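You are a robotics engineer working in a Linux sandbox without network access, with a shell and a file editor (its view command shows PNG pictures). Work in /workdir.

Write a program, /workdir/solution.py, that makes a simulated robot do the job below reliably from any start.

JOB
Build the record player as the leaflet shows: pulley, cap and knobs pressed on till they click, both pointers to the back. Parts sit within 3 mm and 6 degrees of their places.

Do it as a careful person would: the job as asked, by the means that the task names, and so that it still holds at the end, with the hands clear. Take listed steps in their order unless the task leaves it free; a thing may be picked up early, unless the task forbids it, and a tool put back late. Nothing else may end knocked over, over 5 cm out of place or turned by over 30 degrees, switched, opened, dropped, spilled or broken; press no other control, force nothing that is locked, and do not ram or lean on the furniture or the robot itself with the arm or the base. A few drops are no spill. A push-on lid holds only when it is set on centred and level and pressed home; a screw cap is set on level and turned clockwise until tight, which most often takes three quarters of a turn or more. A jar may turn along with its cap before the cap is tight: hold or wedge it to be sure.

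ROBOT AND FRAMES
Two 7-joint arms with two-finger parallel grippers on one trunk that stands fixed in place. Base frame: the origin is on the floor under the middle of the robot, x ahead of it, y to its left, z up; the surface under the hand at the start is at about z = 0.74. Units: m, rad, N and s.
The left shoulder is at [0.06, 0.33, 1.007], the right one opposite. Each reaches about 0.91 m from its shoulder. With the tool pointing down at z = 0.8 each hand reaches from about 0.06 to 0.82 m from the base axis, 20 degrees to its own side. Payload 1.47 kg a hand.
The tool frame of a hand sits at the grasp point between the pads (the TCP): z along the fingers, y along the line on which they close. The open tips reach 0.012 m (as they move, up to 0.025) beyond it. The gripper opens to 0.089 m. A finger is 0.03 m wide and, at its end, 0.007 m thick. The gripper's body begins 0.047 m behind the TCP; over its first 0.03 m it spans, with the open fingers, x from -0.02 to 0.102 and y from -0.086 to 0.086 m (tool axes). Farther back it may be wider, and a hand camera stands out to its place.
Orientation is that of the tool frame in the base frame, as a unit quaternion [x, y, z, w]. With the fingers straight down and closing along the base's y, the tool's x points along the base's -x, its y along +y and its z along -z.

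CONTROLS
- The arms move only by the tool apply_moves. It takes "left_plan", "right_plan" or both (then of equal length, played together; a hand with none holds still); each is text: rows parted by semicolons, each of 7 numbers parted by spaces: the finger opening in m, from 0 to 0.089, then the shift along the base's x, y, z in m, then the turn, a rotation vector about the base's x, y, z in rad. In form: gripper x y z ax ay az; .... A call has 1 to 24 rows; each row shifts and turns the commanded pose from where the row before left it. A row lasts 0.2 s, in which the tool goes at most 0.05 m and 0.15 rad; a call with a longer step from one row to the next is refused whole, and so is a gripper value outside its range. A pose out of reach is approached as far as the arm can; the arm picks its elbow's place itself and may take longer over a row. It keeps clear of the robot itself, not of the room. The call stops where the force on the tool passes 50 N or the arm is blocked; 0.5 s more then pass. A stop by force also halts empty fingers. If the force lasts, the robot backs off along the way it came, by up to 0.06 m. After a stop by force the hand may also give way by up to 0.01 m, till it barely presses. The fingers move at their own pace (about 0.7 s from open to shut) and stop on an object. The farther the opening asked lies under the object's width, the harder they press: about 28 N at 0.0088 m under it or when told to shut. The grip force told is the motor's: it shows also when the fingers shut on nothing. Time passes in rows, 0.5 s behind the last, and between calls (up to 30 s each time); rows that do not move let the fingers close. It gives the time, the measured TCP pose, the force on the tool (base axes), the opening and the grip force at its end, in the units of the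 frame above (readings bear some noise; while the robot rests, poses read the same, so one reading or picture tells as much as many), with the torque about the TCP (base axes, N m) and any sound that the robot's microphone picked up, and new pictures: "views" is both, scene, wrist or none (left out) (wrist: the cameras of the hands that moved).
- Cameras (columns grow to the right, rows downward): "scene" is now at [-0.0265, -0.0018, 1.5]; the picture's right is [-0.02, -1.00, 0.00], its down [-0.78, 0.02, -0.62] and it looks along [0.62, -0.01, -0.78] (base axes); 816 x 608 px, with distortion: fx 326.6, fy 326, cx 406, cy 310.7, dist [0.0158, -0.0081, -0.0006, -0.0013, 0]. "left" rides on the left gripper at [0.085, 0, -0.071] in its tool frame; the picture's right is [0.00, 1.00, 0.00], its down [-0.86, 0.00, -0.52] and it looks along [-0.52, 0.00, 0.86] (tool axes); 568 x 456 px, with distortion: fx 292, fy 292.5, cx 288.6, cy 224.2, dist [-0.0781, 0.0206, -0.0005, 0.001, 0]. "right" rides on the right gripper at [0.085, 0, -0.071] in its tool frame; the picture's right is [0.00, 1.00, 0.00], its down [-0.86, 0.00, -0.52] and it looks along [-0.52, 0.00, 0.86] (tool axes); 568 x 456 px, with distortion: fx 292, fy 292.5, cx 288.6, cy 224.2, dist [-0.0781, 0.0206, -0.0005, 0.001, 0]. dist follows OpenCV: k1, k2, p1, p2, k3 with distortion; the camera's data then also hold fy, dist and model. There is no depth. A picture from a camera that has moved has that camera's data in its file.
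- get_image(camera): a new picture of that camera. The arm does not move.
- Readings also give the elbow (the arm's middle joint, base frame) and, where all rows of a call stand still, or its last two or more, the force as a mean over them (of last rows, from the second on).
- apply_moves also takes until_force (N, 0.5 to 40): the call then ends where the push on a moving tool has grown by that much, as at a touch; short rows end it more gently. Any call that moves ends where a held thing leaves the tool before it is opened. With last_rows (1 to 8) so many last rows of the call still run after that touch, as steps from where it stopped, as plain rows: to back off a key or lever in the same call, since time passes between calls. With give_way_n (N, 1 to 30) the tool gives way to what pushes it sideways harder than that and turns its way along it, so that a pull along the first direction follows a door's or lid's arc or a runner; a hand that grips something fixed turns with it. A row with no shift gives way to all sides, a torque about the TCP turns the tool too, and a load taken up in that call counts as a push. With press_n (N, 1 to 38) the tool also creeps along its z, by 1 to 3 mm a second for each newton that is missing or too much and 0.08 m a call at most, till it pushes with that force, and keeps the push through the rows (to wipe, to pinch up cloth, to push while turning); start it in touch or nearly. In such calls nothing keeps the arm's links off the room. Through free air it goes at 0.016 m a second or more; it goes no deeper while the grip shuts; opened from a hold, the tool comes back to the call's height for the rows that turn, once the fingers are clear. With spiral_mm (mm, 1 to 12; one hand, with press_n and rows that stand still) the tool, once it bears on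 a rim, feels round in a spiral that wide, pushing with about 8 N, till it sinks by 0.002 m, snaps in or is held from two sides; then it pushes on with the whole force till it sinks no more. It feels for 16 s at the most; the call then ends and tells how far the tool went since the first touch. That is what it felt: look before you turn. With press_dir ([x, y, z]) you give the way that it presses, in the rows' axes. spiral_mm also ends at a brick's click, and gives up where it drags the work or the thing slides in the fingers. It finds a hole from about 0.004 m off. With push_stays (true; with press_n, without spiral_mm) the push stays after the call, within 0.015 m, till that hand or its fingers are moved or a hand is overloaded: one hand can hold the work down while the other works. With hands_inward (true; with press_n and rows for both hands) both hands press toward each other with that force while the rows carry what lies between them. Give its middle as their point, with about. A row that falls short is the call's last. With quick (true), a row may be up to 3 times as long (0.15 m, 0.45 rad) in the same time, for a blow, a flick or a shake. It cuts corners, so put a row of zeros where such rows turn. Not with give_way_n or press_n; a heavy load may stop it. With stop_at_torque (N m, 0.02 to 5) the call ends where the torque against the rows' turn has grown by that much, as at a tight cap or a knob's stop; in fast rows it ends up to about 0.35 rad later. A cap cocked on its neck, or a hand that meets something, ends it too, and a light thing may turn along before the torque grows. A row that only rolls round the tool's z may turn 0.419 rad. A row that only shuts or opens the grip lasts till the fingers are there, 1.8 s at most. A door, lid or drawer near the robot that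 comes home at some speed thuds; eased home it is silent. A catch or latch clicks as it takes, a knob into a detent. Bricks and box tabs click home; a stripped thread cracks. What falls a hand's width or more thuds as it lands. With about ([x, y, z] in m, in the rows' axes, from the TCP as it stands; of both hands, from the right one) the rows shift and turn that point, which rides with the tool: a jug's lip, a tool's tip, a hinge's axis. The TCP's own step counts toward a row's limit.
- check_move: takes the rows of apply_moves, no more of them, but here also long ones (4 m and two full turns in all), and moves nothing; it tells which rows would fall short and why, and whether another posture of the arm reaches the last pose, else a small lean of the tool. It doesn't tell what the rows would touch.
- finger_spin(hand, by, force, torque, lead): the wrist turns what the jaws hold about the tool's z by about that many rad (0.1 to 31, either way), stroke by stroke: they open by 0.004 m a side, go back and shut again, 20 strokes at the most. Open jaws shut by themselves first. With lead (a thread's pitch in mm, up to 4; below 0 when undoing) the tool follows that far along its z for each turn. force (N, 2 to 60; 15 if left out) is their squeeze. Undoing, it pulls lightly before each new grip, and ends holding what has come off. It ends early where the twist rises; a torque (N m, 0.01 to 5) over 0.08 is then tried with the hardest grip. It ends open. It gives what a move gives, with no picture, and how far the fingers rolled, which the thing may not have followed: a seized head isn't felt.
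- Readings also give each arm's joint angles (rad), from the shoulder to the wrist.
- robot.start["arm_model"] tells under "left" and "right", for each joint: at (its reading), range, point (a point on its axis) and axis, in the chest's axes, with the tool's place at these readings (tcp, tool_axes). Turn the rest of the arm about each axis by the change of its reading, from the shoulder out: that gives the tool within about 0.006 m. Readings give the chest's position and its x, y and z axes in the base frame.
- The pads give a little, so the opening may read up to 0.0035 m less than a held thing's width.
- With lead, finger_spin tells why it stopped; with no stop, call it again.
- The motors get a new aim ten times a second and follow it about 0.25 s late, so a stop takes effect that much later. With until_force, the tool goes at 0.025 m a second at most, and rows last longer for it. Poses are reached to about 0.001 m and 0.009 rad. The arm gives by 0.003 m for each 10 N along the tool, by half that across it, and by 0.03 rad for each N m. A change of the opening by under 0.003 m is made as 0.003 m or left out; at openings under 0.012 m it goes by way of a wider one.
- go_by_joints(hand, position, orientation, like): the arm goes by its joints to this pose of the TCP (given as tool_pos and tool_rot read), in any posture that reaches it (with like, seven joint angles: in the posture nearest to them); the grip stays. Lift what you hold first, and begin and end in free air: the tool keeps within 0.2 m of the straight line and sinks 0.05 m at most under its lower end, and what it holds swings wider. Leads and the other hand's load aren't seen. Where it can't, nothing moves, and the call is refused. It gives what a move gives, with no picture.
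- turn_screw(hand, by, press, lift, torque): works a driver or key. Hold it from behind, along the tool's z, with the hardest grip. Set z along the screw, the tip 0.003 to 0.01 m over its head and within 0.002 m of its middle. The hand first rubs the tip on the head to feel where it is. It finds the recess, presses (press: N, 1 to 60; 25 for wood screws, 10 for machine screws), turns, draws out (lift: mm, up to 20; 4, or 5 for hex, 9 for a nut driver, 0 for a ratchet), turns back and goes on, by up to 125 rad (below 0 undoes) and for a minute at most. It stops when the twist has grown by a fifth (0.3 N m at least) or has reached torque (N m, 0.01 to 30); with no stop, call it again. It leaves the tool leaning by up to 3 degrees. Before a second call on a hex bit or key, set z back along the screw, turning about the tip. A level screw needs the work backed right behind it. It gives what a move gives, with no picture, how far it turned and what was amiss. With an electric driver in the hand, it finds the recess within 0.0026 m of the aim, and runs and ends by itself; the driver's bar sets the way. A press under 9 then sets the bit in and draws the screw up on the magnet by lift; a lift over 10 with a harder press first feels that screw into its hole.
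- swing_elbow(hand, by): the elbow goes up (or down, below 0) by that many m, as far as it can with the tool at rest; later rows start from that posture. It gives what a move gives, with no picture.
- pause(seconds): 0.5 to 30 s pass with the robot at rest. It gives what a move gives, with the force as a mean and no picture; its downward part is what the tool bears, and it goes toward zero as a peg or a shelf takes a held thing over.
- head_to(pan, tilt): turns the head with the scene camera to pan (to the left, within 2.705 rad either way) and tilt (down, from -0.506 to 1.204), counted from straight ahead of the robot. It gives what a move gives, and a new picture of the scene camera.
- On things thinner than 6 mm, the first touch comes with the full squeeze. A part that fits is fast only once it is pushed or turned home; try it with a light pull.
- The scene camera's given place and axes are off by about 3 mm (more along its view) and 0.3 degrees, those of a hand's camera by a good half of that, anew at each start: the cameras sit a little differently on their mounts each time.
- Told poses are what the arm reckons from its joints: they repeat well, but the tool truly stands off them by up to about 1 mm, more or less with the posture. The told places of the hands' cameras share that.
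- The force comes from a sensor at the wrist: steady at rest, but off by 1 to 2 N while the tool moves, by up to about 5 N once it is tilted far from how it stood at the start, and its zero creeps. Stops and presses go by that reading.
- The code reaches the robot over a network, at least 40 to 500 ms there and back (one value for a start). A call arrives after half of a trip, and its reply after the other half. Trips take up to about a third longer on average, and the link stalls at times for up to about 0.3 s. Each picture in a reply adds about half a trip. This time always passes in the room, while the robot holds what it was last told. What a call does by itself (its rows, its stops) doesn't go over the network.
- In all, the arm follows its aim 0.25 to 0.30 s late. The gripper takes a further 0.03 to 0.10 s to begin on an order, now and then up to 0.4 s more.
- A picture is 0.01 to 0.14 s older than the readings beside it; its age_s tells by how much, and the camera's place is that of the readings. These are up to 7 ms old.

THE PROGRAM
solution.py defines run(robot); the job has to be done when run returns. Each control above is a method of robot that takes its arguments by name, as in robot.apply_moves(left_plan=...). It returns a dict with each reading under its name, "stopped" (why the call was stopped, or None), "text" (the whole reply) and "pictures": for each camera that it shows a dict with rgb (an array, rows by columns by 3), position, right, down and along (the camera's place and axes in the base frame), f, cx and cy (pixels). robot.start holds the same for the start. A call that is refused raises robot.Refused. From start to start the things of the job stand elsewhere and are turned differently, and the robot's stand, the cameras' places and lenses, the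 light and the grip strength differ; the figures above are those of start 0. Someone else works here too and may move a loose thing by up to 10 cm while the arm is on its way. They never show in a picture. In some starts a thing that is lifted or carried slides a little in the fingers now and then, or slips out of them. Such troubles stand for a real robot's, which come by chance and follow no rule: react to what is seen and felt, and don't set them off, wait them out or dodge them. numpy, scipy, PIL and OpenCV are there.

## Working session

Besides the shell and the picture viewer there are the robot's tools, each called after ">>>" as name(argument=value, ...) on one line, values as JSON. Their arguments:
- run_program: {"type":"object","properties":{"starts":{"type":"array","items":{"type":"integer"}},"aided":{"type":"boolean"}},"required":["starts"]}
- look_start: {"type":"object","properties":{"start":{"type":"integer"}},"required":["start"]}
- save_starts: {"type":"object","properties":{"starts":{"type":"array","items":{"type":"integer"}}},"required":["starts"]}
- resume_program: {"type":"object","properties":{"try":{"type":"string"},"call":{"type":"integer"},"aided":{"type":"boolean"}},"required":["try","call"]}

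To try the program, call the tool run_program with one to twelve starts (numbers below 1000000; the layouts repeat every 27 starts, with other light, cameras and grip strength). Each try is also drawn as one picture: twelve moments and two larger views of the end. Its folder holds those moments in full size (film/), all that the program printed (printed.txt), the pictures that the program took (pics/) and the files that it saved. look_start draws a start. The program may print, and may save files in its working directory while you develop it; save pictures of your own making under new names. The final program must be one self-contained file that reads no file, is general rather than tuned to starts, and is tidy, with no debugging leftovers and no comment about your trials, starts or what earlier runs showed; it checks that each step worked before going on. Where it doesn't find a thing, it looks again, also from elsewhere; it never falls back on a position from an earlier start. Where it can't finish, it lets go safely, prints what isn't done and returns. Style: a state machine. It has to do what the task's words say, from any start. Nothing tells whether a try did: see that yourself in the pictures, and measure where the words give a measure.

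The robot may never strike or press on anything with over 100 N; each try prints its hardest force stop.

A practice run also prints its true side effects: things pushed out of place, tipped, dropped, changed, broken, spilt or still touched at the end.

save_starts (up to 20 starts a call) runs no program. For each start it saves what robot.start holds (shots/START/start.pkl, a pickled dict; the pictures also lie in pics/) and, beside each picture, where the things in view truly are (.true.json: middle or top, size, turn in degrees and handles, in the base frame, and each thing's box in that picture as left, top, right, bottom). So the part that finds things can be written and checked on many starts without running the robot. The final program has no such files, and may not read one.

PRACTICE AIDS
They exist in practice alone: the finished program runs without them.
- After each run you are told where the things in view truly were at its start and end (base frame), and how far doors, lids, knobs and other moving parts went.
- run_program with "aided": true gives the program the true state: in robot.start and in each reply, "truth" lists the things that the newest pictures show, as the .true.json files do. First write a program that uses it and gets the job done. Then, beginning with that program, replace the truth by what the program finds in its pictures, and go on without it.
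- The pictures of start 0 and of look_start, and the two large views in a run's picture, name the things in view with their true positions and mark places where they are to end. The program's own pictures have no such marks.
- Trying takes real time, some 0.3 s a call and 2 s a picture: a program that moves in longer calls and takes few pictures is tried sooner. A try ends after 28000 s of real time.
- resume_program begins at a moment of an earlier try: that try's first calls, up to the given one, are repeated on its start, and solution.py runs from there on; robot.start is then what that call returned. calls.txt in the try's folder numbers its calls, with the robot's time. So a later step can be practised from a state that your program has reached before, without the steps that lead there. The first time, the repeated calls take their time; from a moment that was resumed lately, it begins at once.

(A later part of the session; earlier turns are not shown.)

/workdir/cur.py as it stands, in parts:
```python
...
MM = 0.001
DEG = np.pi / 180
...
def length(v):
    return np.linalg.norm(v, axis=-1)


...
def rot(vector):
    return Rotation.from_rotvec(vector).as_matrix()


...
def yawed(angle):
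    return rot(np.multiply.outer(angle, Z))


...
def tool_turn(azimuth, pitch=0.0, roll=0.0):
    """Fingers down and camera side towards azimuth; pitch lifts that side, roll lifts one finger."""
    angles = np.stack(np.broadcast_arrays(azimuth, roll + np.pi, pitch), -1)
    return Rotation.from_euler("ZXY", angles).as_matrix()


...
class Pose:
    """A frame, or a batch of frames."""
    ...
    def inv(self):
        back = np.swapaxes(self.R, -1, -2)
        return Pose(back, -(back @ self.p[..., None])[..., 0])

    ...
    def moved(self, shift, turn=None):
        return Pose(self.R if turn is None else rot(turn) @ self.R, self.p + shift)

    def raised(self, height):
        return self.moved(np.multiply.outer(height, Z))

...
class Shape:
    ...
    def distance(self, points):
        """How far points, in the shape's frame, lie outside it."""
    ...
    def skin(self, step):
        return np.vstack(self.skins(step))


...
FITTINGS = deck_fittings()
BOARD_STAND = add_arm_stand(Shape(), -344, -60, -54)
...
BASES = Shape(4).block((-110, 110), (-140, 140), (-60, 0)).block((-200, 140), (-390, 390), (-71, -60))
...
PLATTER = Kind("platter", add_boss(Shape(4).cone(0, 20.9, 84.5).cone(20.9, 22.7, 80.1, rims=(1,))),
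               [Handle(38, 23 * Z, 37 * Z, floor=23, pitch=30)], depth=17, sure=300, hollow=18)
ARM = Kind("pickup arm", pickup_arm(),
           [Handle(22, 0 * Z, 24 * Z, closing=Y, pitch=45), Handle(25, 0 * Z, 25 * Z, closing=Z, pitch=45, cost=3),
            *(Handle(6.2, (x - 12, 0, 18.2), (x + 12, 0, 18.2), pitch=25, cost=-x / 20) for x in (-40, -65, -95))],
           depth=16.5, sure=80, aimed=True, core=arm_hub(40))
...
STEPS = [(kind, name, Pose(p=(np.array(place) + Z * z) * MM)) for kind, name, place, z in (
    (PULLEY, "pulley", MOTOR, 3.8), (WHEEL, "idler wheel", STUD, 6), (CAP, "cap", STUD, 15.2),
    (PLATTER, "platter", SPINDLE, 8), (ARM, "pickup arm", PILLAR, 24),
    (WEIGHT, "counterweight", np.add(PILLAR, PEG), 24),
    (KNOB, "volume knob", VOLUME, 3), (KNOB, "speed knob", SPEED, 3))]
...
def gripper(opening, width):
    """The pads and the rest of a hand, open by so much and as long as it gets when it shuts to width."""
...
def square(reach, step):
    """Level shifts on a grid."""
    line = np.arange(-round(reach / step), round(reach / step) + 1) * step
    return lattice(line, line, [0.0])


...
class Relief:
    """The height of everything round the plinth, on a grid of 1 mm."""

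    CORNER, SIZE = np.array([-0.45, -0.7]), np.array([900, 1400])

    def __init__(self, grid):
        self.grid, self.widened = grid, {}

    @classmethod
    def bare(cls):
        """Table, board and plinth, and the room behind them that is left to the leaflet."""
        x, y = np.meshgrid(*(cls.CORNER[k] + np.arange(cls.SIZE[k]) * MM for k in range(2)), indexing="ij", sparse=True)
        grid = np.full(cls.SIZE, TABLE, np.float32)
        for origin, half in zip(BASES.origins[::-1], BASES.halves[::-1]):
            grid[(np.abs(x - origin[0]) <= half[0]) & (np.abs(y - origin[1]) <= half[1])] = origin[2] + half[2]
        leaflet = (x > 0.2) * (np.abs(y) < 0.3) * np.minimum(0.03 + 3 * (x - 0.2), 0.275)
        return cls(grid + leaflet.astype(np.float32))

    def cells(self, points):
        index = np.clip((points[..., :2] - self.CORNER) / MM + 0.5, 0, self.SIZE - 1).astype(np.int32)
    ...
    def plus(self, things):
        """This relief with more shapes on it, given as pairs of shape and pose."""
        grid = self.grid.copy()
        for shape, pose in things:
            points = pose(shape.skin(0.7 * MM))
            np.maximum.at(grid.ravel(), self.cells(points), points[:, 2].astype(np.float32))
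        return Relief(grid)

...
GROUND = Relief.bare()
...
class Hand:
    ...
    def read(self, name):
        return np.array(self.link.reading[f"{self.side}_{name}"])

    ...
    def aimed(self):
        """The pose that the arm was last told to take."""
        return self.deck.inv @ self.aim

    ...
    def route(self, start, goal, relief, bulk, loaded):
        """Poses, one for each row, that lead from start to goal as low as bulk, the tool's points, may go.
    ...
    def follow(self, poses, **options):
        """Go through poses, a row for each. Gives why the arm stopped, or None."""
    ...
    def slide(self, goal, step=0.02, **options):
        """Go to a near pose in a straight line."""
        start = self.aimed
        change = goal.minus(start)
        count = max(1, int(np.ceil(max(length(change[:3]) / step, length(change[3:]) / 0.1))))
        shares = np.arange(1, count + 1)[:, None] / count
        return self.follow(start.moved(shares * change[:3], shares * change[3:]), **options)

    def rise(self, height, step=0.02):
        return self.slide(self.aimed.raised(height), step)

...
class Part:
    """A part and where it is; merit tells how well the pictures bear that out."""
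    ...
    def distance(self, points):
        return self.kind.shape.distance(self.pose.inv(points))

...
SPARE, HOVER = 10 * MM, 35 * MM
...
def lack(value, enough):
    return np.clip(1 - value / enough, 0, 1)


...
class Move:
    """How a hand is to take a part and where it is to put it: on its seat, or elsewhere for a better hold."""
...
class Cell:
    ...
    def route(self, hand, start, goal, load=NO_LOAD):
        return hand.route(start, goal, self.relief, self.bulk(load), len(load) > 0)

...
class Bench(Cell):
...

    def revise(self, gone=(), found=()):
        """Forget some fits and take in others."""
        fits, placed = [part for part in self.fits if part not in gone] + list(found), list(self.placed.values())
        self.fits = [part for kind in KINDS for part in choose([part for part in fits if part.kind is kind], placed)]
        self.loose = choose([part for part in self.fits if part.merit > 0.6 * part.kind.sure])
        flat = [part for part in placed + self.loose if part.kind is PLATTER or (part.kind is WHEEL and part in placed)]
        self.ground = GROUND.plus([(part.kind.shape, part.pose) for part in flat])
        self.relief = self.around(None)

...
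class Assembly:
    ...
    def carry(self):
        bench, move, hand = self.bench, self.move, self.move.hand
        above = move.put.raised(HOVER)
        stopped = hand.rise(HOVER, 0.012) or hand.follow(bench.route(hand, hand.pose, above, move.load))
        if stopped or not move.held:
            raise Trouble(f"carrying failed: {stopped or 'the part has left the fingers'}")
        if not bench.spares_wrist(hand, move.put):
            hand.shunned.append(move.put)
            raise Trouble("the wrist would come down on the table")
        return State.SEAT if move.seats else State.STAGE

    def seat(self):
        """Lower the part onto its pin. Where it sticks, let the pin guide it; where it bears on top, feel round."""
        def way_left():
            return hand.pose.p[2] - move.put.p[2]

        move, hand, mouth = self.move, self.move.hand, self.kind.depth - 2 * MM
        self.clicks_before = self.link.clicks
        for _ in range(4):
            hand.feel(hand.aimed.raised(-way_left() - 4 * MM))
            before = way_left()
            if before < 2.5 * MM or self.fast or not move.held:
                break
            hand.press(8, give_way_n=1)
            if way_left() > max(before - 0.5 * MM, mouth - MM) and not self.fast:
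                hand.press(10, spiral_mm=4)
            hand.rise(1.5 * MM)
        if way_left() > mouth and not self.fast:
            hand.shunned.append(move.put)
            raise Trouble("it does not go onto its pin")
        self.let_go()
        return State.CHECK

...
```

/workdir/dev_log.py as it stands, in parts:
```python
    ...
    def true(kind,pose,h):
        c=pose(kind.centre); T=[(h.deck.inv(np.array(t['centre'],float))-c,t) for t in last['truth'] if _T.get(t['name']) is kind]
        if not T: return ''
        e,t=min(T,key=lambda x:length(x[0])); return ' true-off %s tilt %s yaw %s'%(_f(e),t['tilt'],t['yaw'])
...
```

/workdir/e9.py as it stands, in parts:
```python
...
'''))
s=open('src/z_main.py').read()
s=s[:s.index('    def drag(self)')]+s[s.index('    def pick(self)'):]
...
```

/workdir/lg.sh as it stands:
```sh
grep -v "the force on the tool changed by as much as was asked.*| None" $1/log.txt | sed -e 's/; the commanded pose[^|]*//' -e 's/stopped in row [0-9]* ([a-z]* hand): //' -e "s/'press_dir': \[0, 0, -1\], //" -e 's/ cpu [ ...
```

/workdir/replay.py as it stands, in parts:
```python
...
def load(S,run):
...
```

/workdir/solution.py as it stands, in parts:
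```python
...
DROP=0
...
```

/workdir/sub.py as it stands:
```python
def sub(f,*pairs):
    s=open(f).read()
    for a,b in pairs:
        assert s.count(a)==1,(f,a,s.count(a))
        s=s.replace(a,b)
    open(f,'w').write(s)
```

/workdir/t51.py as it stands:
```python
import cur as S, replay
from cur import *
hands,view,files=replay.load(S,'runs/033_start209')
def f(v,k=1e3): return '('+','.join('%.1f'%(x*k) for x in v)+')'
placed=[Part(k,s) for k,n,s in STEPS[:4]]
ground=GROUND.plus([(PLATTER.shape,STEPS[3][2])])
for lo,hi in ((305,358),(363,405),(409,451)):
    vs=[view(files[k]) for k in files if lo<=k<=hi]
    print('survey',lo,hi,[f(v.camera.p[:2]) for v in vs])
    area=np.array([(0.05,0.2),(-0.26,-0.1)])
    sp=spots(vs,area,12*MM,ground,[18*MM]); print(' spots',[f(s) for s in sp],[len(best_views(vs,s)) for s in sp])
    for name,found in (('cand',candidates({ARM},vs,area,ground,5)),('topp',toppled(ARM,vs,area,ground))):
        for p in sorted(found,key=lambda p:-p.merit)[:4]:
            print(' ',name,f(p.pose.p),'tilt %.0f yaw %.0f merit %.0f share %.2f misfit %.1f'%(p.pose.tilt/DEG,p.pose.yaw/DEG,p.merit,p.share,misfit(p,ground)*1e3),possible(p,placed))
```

View /workdir/v/o209.png

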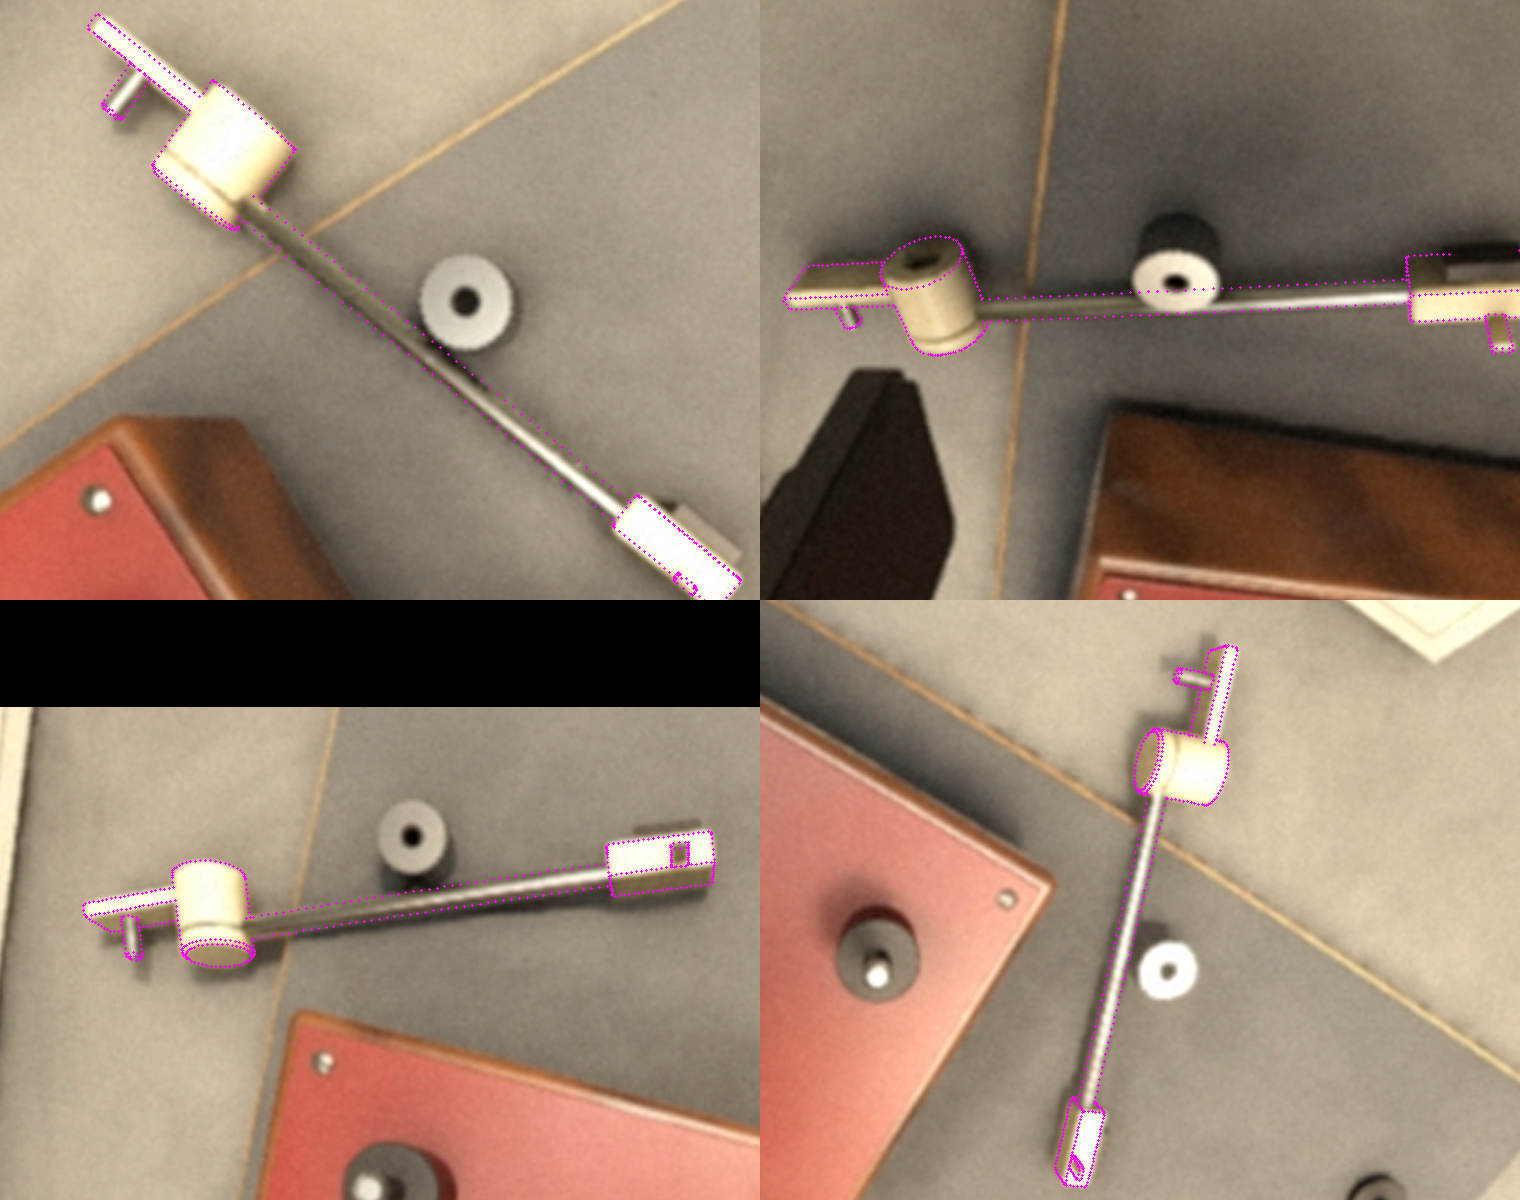

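```bash
cd /workdir && python - <<'E'
import json,glob,numpy as np
for s in range(27):
    L=P=None
    for f in glob.glob(f'shots/{s}/pics/*.true.json'):
        t=json.load(open(f)); t=t['things'] if isinstance(t,dict) else t
        for x in t:
            if 'player leaflet' in x['name']: L=x
            if 'plinth' in x['name']: P=x
    if L and P: print(s,np.round(np.array(L['centre'])-P['centre'],3),L.get('size'),L['yaw'],L['tilt'])
E
grep -n "GROUND\|FIXED" src/*.py | cut -c1-170
```

```text
14 [ 0.368 -0.035  0.069] [0.42, 0.193, 0.265] -106.0 0
23 [ 0.33  -0.015  0.069] [0.42, 0.193, 0.265] -96.0 0
src/e_relief.py:53:GROUND = Relief.bare()
src/e_relief.py:54:FIXED = GROUND.plus([(FITTINGS, Pose()), (BOARD_STAND, Pose())])
src/g_find.py:133:    worst = max(min(gaps.min(), FIXED.gap(points).min()), -gaps.max())
src/g_find.py:159:    ring[:, 2], best = GROUND.height(ring), 0.0
src/g_find.py:178:    free, ground = refine(kind, pose, views), GROUND if kind is PLATTER else ground
src/g_find.py:184:    free.merit *= 0.9 if len(levels) > 1 or np.ptp(FIXED.height(surroundings)) else 0.6
src/g_find.py:220:                levels = (GROUND if kind is PLATTER else ground).levels(spot + square(0.02, 0.01))
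src/g_find.py:244:    for spot in spots(views, area, size, GROUND, np.arange(size, 0.07 + kind.height, 5 * MM)):
src/k_cell.py:14:        self.relief, self.working = FIXED, None
src/m_bench.py:13:        self.fits, self.loose, self.placed, self.ground = [], [], {}, GROUND
src/m_bench.py:19:        return FIXED.plus([(other.kind.shape, other.pose) for other in others])
src/m_bench.py:32:        self.ground = GROUND.plus([(part.kind.shape, part.pose) for part in flat])
```

```bash
cd /workdir && python - <<'E'
from sub import sub
sub('src/e_relief.py',
('''    @classmethod
    def bare(cls):
        """Table, board and plinth, and the room behind them that is left to the leaflet."""
''','''    @classmethod
    def bare(cls, with_leaflet):
        """Table, board and plinth, and if asked the room behind them that is left to the leaflet."""
'''),
('''        leaflet = (x > 0.2) * (np.abs(y) < 0.3) * np.minimum(0.03 + 3 * (x - 0.2), 0.275)
        return cls(grid + leaflet.astype(np.float32))''','''        leaflet = (x > 0.2) * (np.abs(y) < 0.3) * np.minimum(0.03 + 3 * (x - 0.2), 0.275)
        return cls(grid + with_leaflet * leaflet.astype(np.float32))'''),
('''GROUND = Relief.bare()
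FIXED = GROUND.plus(''','''GROUND = Relief.bare(with_leaflet=False)
FIXED = Relief.bare(with_leaflet=True).plus('''))
sub('src/m_bench.py',
('''    def revise(self, gone=(), found=()):''','''    def way_out(self, move):
        """The shift that lifts a gripped part: straight up, or slanting where it would graze something."""
        part, width, shifts = move.part, move.handle.width, HOVER * (Z + square(0.4, 0.2))
        points = np.vstack([part.pose(part.kind.skin), move.take(gripper(width, width)[0].skin(5 * MM))])
        things = [(shape, Pose()) for shape in (BASES, FITTINGS, BOARD_STAND)]
        things += [(other.kind.shape, other.pose) for other in self.loose + list(self.placed.values())]
        costs = length(shifts[:, :2]) / (10 * MM)
        for share in () if part.pinned else np.linspace(0.1, 1, 10):
            way = (points + share * shifts[:, None]).reshape(-1, 3)
            gaps = np.min([shape.distance(pose.inv(way)) for shape, pose in things], 0)
            costs += lack(gaps.reshape(len(shifts), -1).min(1), 2.5 * MM)
        return shifts[costs.argmin()]

    def revise(self, gone=(), found=()):'''))
sub('src/z_main.py',
('''        above = move.put.raised(HOVER)
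        stopped = hand.rise(HOVER, 0.012) or hand.follow(bench.route(hand, hand.pose, above, move.load))
''','''        stopped = (hand.slide(hand.aimed.moved(bench.way_out(move)), 0.012)
                   or hand.follow(bench.route(hand, hand.pose, move.put.raised(HOVER), move.load)))
'''),
('''        if way_left() > mouth and not self.fast:
''','''        if (way_left() > mouth or length(hand.pose.p[:2] - move.put.p[:2]) > 7 * MM) and not self.fast:
'''))
E
cat src/*.py > cur.py; python t51.py | grep -v topp | head -20
cat > t53.py <<'E'
from cur import *
import time
class B(Bench):
    def __init__(s): s.loose=[]; s.placed={n:Part(k,p) for k,n,p in STEPS[:4]}
b=B()
for y in (-424.4,-423,-426,-428,-440):
    pose=Pose(yawed(-26.5*DEG)@rot(1.6*DEG*Y),np.array([105.6,y,-71.1])*MM)
    m=Move(None,Part(ARM,pose),ARM.handles[0],Pose(tool_turn(-26.5*DEG),pose(np.array([0,0,0.027]))),None,True,0)
    t=time.process_time(); print(y,b.way_out(m)*1e3,time.process_time()-t)
pose=Pose(p=np.array([54,309,-60])*MM); t=time.process_time()
print(b.way_out(Move(None,Part(PLATTER,pose),PLATTER.handles[0],Pose(tool_turn(0.),pose(np.array([0,0,0.05]))),None,True,0)),time.process_time()-t,len(PLATTER.skin),len(ARM.skin))
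E
python t53.py
```

```text
left [0.66 0.74 0.73 0.66 0.67]
right [0.69 0.54 0.69 0.58 0.69]
survey 305 358 ['(115.8,-72.0)', '(38.8,-0.9)', '(40.8,-199.1)', '(11.5,-400.6)', '(-7.8,-560.1)', '(-198.4,-559.1)', '(-177.9,-388.5)', '(-204.4,-233.7)', '(-13.6,-214.0)', '(-64.1,-673.4)', '(175.8,275.3)', '(155.5,435.0)', '(-34.6,435.5)', '(-15.1,264.6)', '(-74.4,105.2)', '(78.1,85.3)']
 spots ['(50.0,-242.0,-42.0)', '(50.0,-212.0,-42.0)', '(65.0,-101.0,18.0)', '(95.0,-137.0,18.0)', '(101.0,-197.0,-42.0)', '(113.0,-137.0,-42.0)', '(152.0,-167.0,-53.0)'] [3, 3, 3, 3, 3, 3, 3]
  cand (167.0,-179.3,-59.3) tilt 86 yaw 21 merit 95 share 0.44 misfit 0.0 True
  cand (167.0,-179.3,-59.4) tilt 86 yaw 21 merit 94 share 0.44 misfit 0.0 True
  cand (55.6,-221.1,-49.8) tilt 94 yaw -163 merit -0 share 0.18 misfit 13.5 True
  cand (46.4,-226.4,-48.2) tilt 84 yaw -164 merit -0 share 0.17 misfit 6.8 True
survey 363 405 ['(53.1,228.7)', '(31.2,390.4)', '(-162.7,392.7)', '(-142.3,222.3)', '(-199.5,60.9)', '(-7.0,39.8)', '(-60.3,502.0)', '(52.8,-227.0)', '(31.1,-389.5)', '(-161.9,-390.6)', '(-142.0,-220.2)', '(-199.9,-60.2)', '(-9.9,-40.8)', '(-62.1,-501.8)']
 spots ['(50.0,-209.0,-42.0)', '(65.0,-101.0,18.0)', '(95.0,-203.0,-42.0)', '(95.0,-140.0,18.0)', '(122.0,-122.0,-42.0)', '(146.0,-173.0,-53.0)'] [3, 3, 3, 2, 0, 3]
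  cand (167.1,-179.2,-58.2) tilt 89 yaw 21 merit 104 share 0.47 misfit 0.0 True
  cand (55.4,-220.8,-52.8) tilt 88 yaw -163 merit -0 share 0.18 misfit 11.0 True
  cand (65.0,-99.7,24.8) tilt 178 yaw -78 merit -0 share 0.20 misfit 32.9 False
  cand (65.5,-100.0,0.8) tilt 1 yaw -78 merit -0 share 0.18 misfit 27.8 False
survey 409 451 ['(118.5,-353.5)', '(98.7,-513.7)', '(-91.3,-513.7)', '(-71.8,-343.0)', '(-131.0,-182.8)', '(60.0,-163.8)', '(8.5,-623.9)', '(167.6,250.1)', '(178.2,411.0)', '(-11.6,410.7)', '(8.7,239.8)', '(-50.7,79.6)', '(108.0,61.0)', '(87.2,520.5)']
 spots ['(50.0,-218.0,-42.0)', '(50.0,-179.0,-42.0)', '(68.0,-110.0,18.0)', '(107.0,-143.0,-42.0)', '(140.0,-197.0,-42.0)', '(200.0,-164.0,-53.0)'] [3, 3, 3, 3, 1, 1]
  cand (166.7,-178.8,-60.8) tilt 80 yaw 21 merit 75 share 0.48 misfit 0.6 True
  cand (166.7,-178.9,-60.7) tilt 80 yaw 21 merit 72 share 0.47 misfit 0.5 True
  cand (165.4,-181.8,-54.7) tilt 93 yaw 18 merit 8 share 0.37 misfit 4.5 True
  cand (65.9,-100.2,23.9) tilt 180 yaw -97 merit -0 share 0.21 misfit 29.8 False
-424.4 [ 7. -7. 35.] 2.584882974
-423 [ 7. -7. 35.] 2.5359804589999997
-426 [ 7.  0. 35.] 2.5167444319999994
-428 [ 0. -7. 35.] 2.500968628999999
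-440 [ 0.  0. 35.] 2.3528696979999992
[0.    0.    0.035] 23.856029849000002 7172 833
```

```bash
cd /workdir && python - <<'E'
import re
s=open('src/m_bench.py').read()
a=s.index('    def way_out'); b=s.index('    def revise')
s=s[:a]+'''    def way_out(self, move):
        """The shift that lifts a gripped part: straight up, or slanting where it would graze something."""
        def cost(shift):
            way = (points + np.linspace(0.1, 1, 10)[:, None, None] * shift).reshape(-1, 3)
            gaps = np.min([shape.distance(pose.inv(way)) for shape, pose in things], 0)
            return lack(gaps.reshape(10, -1).min(1), 2.5 * MM).sum() + length(shift[:2]) / (10 * MM)

        part, pads = move.part, gripper(move.handle.width, move.handle.width)[0]
        points = np.vstack([part.pose(part.kind.shape.skin(part.kind.radius / 5)), move.take(pads.skin(5 * MM))])
        things = [(shape, Pose()) for shape in (BASES, FITTINGS, BOARD_STAND)]
        things += [(other.kind.shape, other.pose) for other in self.loose + list(self.placed.values())]
        if part.pinned or cost(HOVER * Z) < 0.7:
            return HOVER * Z
        return min(HOVER * (Z + square(0.4, 0.2)), key=cost)

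'''+s[b:]
open('src/m_bench.py','w').write(s)
E
cat src/*.py > cur.py; python t53.py
```

```text
-424.4 [14.  0. 35.] 4.342245339000001
-423 [14. -7. 35.] 4.4286790730000005
-426 [ 7.  0. 35.] 4.769065067
-428 [ 7.  0. 35.] 5.742896206000001
-440 [ 0.  0. 35.] 0.16305010600000003
[0.    0.    0.035] 0.04873357299999981 7172 833
```

```bash
cd /workdir && python - <<'E'
from sub import sub
sub('src/m_bench.py',
('''        part, pads = move.part, gripper(move.handle.width, move.handle.width)[0]
        points = np.vstack([part.pose(part.kind.shape.skin(part.kind.radius / 5)), move.take(pads.skin(5 * MM))])
''','''        part, hand = move.part, [shape.skin(6 * MM) for shape in gripper(move.handle.width, move.handle.width)]
        points = np.vstack([part.pose(part.kind.shape.skin(part.kind.radius / 5)), *map(move.take, hand)])
        points = points[points[:, 2] < max(part.middle[2], 0) + 0.04]
'''))
E
cat src/*.py > cur.py; python t53.py; bash lg.sh runs/034_start204 260 | sed -n '/LOCATE cap/,/LOCATE platter/p' | head -40; grep -c "posture does not suit" runs/0[23]*/printed.txt | grep -v ":0"
```

```text
-424.4 [14.  0. 35.] 9.891804356
-423 [14. -7. 35.] 8.682029432999999
-426 [ 7.  0. 35.] 7.805107082999999
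-428 [ 7.  0. 35.] 7.8668052830000015
-440 [ 0.  0. 35.] 0.35748238600000093
[0.    0.    0.035] 0.1157705170000014 7172 833
#201 t288 LOCATE cap -> PLAN at (37.1,-288.8,-60.0) tilt 0.0 yaw -178.0 merit 46 share 0.66 true-off (0.2,-0.3,-0.1) tilt 0 yaw 110.0
#211 t303 PLAN cap -> PICK right SEAT w14 take (8.4,0.0,0.0) put (48.4,-0.0,0.0) at (-24.0,84.7,15.2) lean 0 cost 7.9 grasp (-0.0,-0.0,-2.9)
      #220 check: right hand would fall short: row 13, 14, 15 (row 13: joint 1 at its end (1 is at the shoulder); short by 0.027 m and 0.052 rad; another posture of the
#215 t310 PICK cap TROUBLE the arm's posture does not suit the move
#220 t316 RECOVER cap -> LOCATE 
#221 t317 LOCATE cap -> PLAN at (37.4,-288.8,-60.0) tilt 0.0 yaw -116.2 merit 47 share 0.67 true-off (-0.1,-0.2,-0.1) tilt 0 yaw 110.0
#231 t333 PLAN cap -> PICK right SEAT w14 take (77.0,-0.0,0.0) put (-23.0,0.0,0.0) at (-24.0,84.7,15.2) lean 0 cost 8.6 grasp (-0.0,-0.0,-2.9)
      #240 check: right hand would fall short: row 14, 15, 16, 17 (row 14: joint 1 at its end (1 is at the shoulder); short by 0.017 m and 0.07 rad; another posture of 
#235 t340 PICK cap TROUBLE the arm's posture does not suit the move
#240 t345 RECOVER cap -> LOCATE 
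#241 t347 LOCATE cap -> PLAN at (37.3,-288.7,-60.0) tilt 0.0 yaw -173.3 merit 48 share 0.68 true-off (-0.0,-0.3,-0.1) tilt 0 yaw 110.0
#251 t362 PLAN cap -> PICK right SEAT w14 take (-63.3,0.0,0.0) put (116.7,0.0,0.0) at (-24.0,84.7,15.2) lean 0 cost 8.7 grasp (-0.0,-0.0,-2.9)
#255 t369 PICK cap -> CARRY width 13.6 hover share 0.73 shift (0.2,-0.2,-0.1)
#263 t379 CARRY cap -> SEAT width 13.6 true-off (-0.3,-0.0,0.5) tilt 1 yaw -71.0
#267 t387 SEAT cap -> CHECK end (-0.1,0.2,0.4)
#270 t392 CHECK cap -> PRESS at (-23.9,84.8,16.7) tilt 3.0 yaw -0.0 merit 32 share 0.55 true-off (0.2,0.0,-0.8) tilt 0 yaw -71.0
      #283 {'press_n': 26, 'press_dir': [0, 0, -1]} | None | snap
#276 t397 PRESS cap -> CHECK 
#284 t413 CHECK cap -> LOCATE at (-24.0,84.7,15.2) tilt 0.0 yaw 0.0 merit 22 share 0.00 true-off (0.2,0.2,0.8) tilt 0 yaw -71.0
#284 t413 LOCATE platter -> PLAN at (52.2,372.8,-60.0) tilt 0.0 yaw 117.7 merit 876 share 0.78 true-off (0.6,-0.1,-0.0) tilt 0 yaw -78.0
runs/026_start150/printed.txt:6
runs/033_start204/printed.txt:5
runs/034_start204/printed.txt:2
```

```bash
cd /workdir && cat src/*.py dev_log.py > solution.py && awk 'length>120' src/*.py | wc -l && python -m pyflakes src/../cur.py 2>/dev/null | head
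```

```text
0
```

>>> run_program(starts=[209,212,213,214,215,216], aided=true)

```text
start 209: the program ran to its end; ended at 604 s after 421 calls; force stops 0; side effects: none; picture: runs/035_start209/film.png
truly, at the start (base frame, m): idler wheel middle [0.372, -0.249, 0.753], turned -90.0 degrees; platter middle [0.62, 0.346, 0.77], turned 104.0 degrees; pickup arm middle [0.627, -0.427, 0.754], turned -116.0 degrees; counterweight middle [0.674, -0.222, 0.758], turned 81.0 degrees; motor pulley middle [0.428, -0.285, 0.757], turned -71.0 degrees; idler cap middle [0.42, 0.056, 0.756], turned 10.0 degrees; pointer knob middle [0.527, 0.215, 0.76], turned -149.0 degrees; pointer knob middle [0.575, 0.205, 0.76], turned 57.0 degrees; record player plinth middle [0.577, -0.025, 0.804], turned -90.0 degrees; grey job board middle [0.547, -0.025, 0.759], turned -90.0 degrees
truly, at the end (base frame, m): platter middle [0.582, 0.01, 0.838], turned 74.0 degrees; pickup arm middle [0.583, -0.129, 0.847], turned -90.0 degrees; counterweight middle [0.672, -0.125, 0.852], turned 130.0 degrees; pointer knob middle [0.491, -0.077, 0.823], turned -90.0 degrees; pointer knob middle [0.491, 0.091, 0.823], turned -89.0 degrees
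The record player is built.

start 212: the program ran to its end; ended at 944 s after 533 calls; force stops 0; side effects: none; picture: runs/035_start212/film.png
truly, at the start (base frame, m): idler wheel middle [0.601, -0.227, 0.755], turned -16.0 degrees; platter middle [0.491, 0.308, 0.77], turned -77.0 degrees; pickup arm middle [0.347, -0.377, 0.761], turned 66.0 degrees; counterweight middle [0.547, -0.429, 0.75], turned 3.0 degrees; motor pulley middle [0.552, -0.273, 0.757], turned 152.0 degrees; idler cap middle [0.308, 0.045, 0.756], turned -6.0 degrees; pointer knob middle [0.309, 0.28, 0.76], turned -19.0 degrees; pointer knob middle [0.263, 0.129, 0.751], turned 91.0 degrees; record player plinth middle [0.477, -0.025, 0.804], turned -90.0 degrees; grey job board middle [0.447, -0.025, 0.759], turned -90.0 degrees; record player leaflet middle [0.807, -0.039, 0.873], turned -96.0 degrees
truly, at the end (base frame, m): platter middle [0.482, 0.01, 0.838], turned -107.0 degrees; pickup arm middle [0.483, -0.129, 0.847], turned -90.0 degrees; counterweight middle [0.572, -0.124, 0.852], turned -58.0 degrees; pointer knob middle [0.391, -0.077, 0.823], turned -90.0 degrees; pointer knob middle [0.391, 0.091, 0.823], turned -89.0 degrees
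pulley: carrying failed: stopped in row 10 (right hand): the held thing left the tool; the commanded pose is now the measured one
The record player is built.

start 213: the program ran to its end; ended at 585 s after 418 calls; force stops 0; side effects: none; picture: runs/035_start213/film.png
truly, at the start (base frame, m): idler wheel middle [0.374, -0.022, 0.754], turned -109.0 degrees; platter middle [0.63, 0.476, 0.77], turned -56.0 degrees; pickup arm middle [0.465, -0.271, 0.754], turned -113.0 degrees; counterweight middle [0.357, 0.12, 0.75], turned -94.0 degrees; motor pulley middle [0.622, -0.253, 0.757], turned -22.0 degrees; idler cap middle [0.617, -0.178, 0.756], turned 10.0 degrees; pointer knob middle [0.422, 0.126, 0.76], turned 177.0 degrees; pointer knob middle [0.388, 0.458, 0.76], turned 153.0 degrees; record player plinth middle [0.577, 0.125, 0.804], turned -90.0 degrees; grey job board middle [0.547, 0.125, 0.759], turned -90.0 degrees
truly, at the end (base frame, m): platter middle [0.582, 0.16, 0.838], turned -86.0 degrees; pickup arm middle [0.583, 0.021, 0.847], turned -90.0 degrees; counterweight middle [0.672, 0.025, 0.852], turned -47.0 degrees; pointer knob middle [0.491, 0.073, 0.823], turned -90.0 degrees; pointer knob middle [0.491, 0.241, 0.823], turned -89.0 degrees; valve carton middle [0.612, -0.808, 0.752], turned -10.0 degrees; brown mailer left inner wall middle [0.497, -0.906, 0.741], turned to -0.0 degrees (shut 90.0, open 0.0)
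truly, parts that move: brown mailer left inner wall turns from 90 (shut) to 0 (open) degrees: -0 at the start, -0 to -0 on the way, -0 at the end
The record player is built.

start 214: the program ran to its end; ended at 652 s after 439 calls; force stops 0; side effects: none; picture: runs/035_start214/film.png
truly, at the start (base frame, m): idler wheel middle [0.737, -0.14, 0.755], turned -49.0 degrees; platter middle [0.636, 0.457, 0.77], turned -4.0 degrees; pickup arm middle [0.657, -0.108, 0.761], turned 95.0 degrees; counterweight middle [0.437, -0.204, 0.758], turned 168.0 degrees; motor pulley middle [0.77, -0.345, 0.746], turned 158.0 degrees; idler cap middle [0.526, -0.102, 0.756], turned -19.0 degrees; pointer knob middle [0.462, 0.307, 0.76], turned 28.0 degrees; pointer knob middle [0.432, 0.071, 0.76], turned 108.0 degrees; record player plinth middle [0.627, 0.075, 0.804], turned -90.0 degrees; grey job board middle [0.597, 0.075, 0.759], turned -90.0 degrees
truly, at the end (base frame, m): platter middle [0.632, 0.11, 0.838], turned -43.0 degrees; pickup arm middle [0.633, -0.029, 0.847], turned -90.0 degrees; counterweight middle [0.722, -0.024, 0.852], turned -102.0 degrees; pointer knob middle [0.541, 0.023, 0.823], turned -90.0 degrees; pointer knob middle [0.541, 0.191, 0.823], turned -90.0 degrees
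The record player is built.

start 215: the program ran to its end; ended at 725 s after 498 calls; force stops 0; side effects: none; picture: runs/035_start215/film.png
truly, at the start (base frame, m): idler wheel middle [0.437, -0.157, 0.755], turned 6.0 degrees; platter middle [0.637, 0.377, 0.77], turned 168.0 degrees; pickup arm middle [0.633, -0.416, 0.753], turned 53.0 degrees; counterweight middle [0.484, -0.068, 0.758], turned -4.0 degrees; motor pulley middle [0.526, -0.197, 0.757], turned 14.0 degrees; idler cap middle [0.726, -0.236, 0.756], turned 134.0 degrees; pointer knob middle [0.412, 0.007, 0.749], turned -153.0 degrees; pointer knob middle [0.418, 0.212, 0.751], turned -93.0 degrees; record player plinth middle [0.627, 0.025, 0.804], turned -90.0 degrees; grey job board middle [0.597, 0.025, 0.759], turned -90.0 degrees
truly, at the end (base frame, m): platter middle [0.632, 0.06, 0.838], turned 138.0 degrees; pickup arm middle [0.633, -0.08, 0.847], turned -90.0 degrees; counterweight middle [0.722, -0.075, 0.852], turned 9.0 degrees; pointer knob middle [0.541, -0.027, 0.823], turned -91.0 degrees; pointer knob middle [0.541, 0.141, 0.823], turned -89.0 degrees
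pickup arm: carrying failed: stopped in row 15 (right hand): the held thing left the tool; the commanded pose is now the measured one
The record player is built.

start 216: the program ran to its end; ended at 548 s after 381 calls; force stops 0; side effects: none; picture: runs/035_start216/film.png
truly, at the start (base frame, m): idler wheel middle [0.417, -0.118, 0.752], turned -177.0 degrees; platter middle [0.674, 0.316, 0.77], turned 45.0 degrees; pickup arm middle [0.583, -0.359, 0.757], turned -49.0 degrees; counterweight middle [0.707, -0.384, 0.747], turned 171.0 degrees; motor pulley middle [0.442, 0.131, 0.757], turned 86.0 degrees; idler cap middle [0.471, 0.07, 0.756], turned 110.0 degrees; pointer knob middle [0.436, -0.024, 0.76], turned -15.0 degrees; pointer knob middle [0.472, 0.24, 0.76], turned -86.0 degrees; record player plinth middle [0.627, 0.025, 0.804], turned -90.0 degrees; grey job board middle [0.597, 0.025, 0.759], turned -90.0 degrees
truly, at the end (base frame, m): platter middle [0.632, 0.06, 0.838], turned 15.0 degrees; pickup arm middle [0.633, -0.079, 0.847], turned -90.0 degrees; counterweight middle [0.722, -0.075, 0.852], turned -99.0 degrees; pointer knob middle [0.541, 0.141, 0.823], turned -90.0 degrees; pointer knob middle [0.541, -0.027, 0.823], turned -91.0 degrees
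The record player is built.
```

```bash
cd /workdir && grep -h "CARRY" runs/035_start*/log.txt | grep -E "pickup|TROUBLE" | cut -c1-170; grep -h "CARRY .* -> " runs/035_start*/log.txt | sed 's/.*cpu //' | sort -n | uniq -c; rm -rf src_035 && cp -r src src_035 && cat src/*.py > solution.py && python -c "import solution; print('imports ok')" && wc -l solution.py && grep -c "truth\|pickle\|DROP\|open(" solution.py; awk 'length>120' solution.py | wc -l; sed -n '/def way_out/,/def revise/p' solution.py
```

```text
#244 t357 PICK pickup arm -> CARRY width 22.1 hover share 0.55 shift (0.2,0.2,0.0) cpu 0
#252 t372 CARRY pickup arm -> SEAT width 22.1 true-off (-0.7,0.1,0.6) tilt 0 yaw -90.0 cpu 7
#89 t180 CARRY pulley TROUBLE carrying failed: stopped in row 10 (right hand): the held thing left the tool; the commanded pose is now the measured one
#261 t496 PICK pickup arm -> CARRY width 22.1 hover share 0.52 shift (-0.4,0.2,-0.1) cpu 0
#269 t513 CARRY pickup arm -> SEAT width 22.1 true-off (-1.1,-0.3,0.5) tilt 1 yaw -91.0 cpu 0
#231 t341 PICK pickup arm -> CARRY width 22.1 hover share 0.66 shift (0.2,0.9,0.2) cpu 0
#239 t358 CARRY pickup arm -> SEAT width 22.1 true-off (-0.4,-0.6,-0.1) tilt 0 yaw -90.0 cpu 0
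#241 t386 PICK pickup arm -> CARRY width 22.0 hover share 0.53 shift (-0.1,-0.2,-0.0) cpu 0
#249 t401 CARRY pickup arm -> SEAT width 22.0 true-off (0.3,-0.3,-0.2) tilt 1 yaw -90.0 cpu 0
#239 t361 PICK pickup arm -> CARRY width 22.0 hover share 0.57 shift (-0.1,0.2,-0.0) cpu 0
#248 t382 CARRY pickup arm TROUBLE carrying failed: stopped in row 15 (right hand): the held thing left the tool; the commanded pose is now the measured one
#271 t411 PICK pickup arm -> CARRY width 22.0 hover share 0.61 shift (0.2,0.6,-0.1) cpu 0
#279 t428 CARRY pickup arm -> SEAT width 22.0 true-off (1.9,0.3,1.6) tilt 0 yaw -89.0 cpu 0
#210 t313 PICK pickup arm -> CARRY width 22.0 hover share 0.55 shift (-0.3,0.9,0.0) cpu 0
#218 t330 CARRY pickup arm -> SEAT width 22.0 true-off (0.1,1.0,0.5) tilt 0 yaw -90.0 cpu 0
     53 0
      1 6
      1 7
imports ok
1985 solution.py
0
0
    def way_out(self, move):
        """The shift that lifts a gripped part: straight up, or slanting where it would graze something."""
        def cost(shift):
            way = (points + np.linspace(0.1, 1, 10)[:, None, None] * shift).reshape(-1, 3)
            gaps = np.min([shape.distance(pose.inv(way)) for shape, pose in things], 0)
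            return lack(gaps.reshape(10, -1).min(1), 2.5 * MM).sum() + length(shift[:2]) / (10 * MM)

        part, hand = move.part, [shape.skin(6 * MM) for shape in gripper(move.handle.width, move.handle.width)]
        points = np.vstack([part.pose(part.kind.shape.skin(part.kind.radius / 5)), *map(move.take, hand)])
        points = points[points[:, 2] < max(part.middle[2], 0) + 0.04]
        things = [(shape, Pose()) for shape in (BASES, FITTINGS, BOARD_STAND)]
        things += [(other.kind.shape, other.pose) for other in self.loose + list(self.placed.values())]
        if part.pinned or cost(HOVER * Z) < 0.7:
            return HOVER * Z
        return min(HOVER * (Z + square(0.4, 0.2)), key=cost)

    def revise(self, gone=(), found=()):
```

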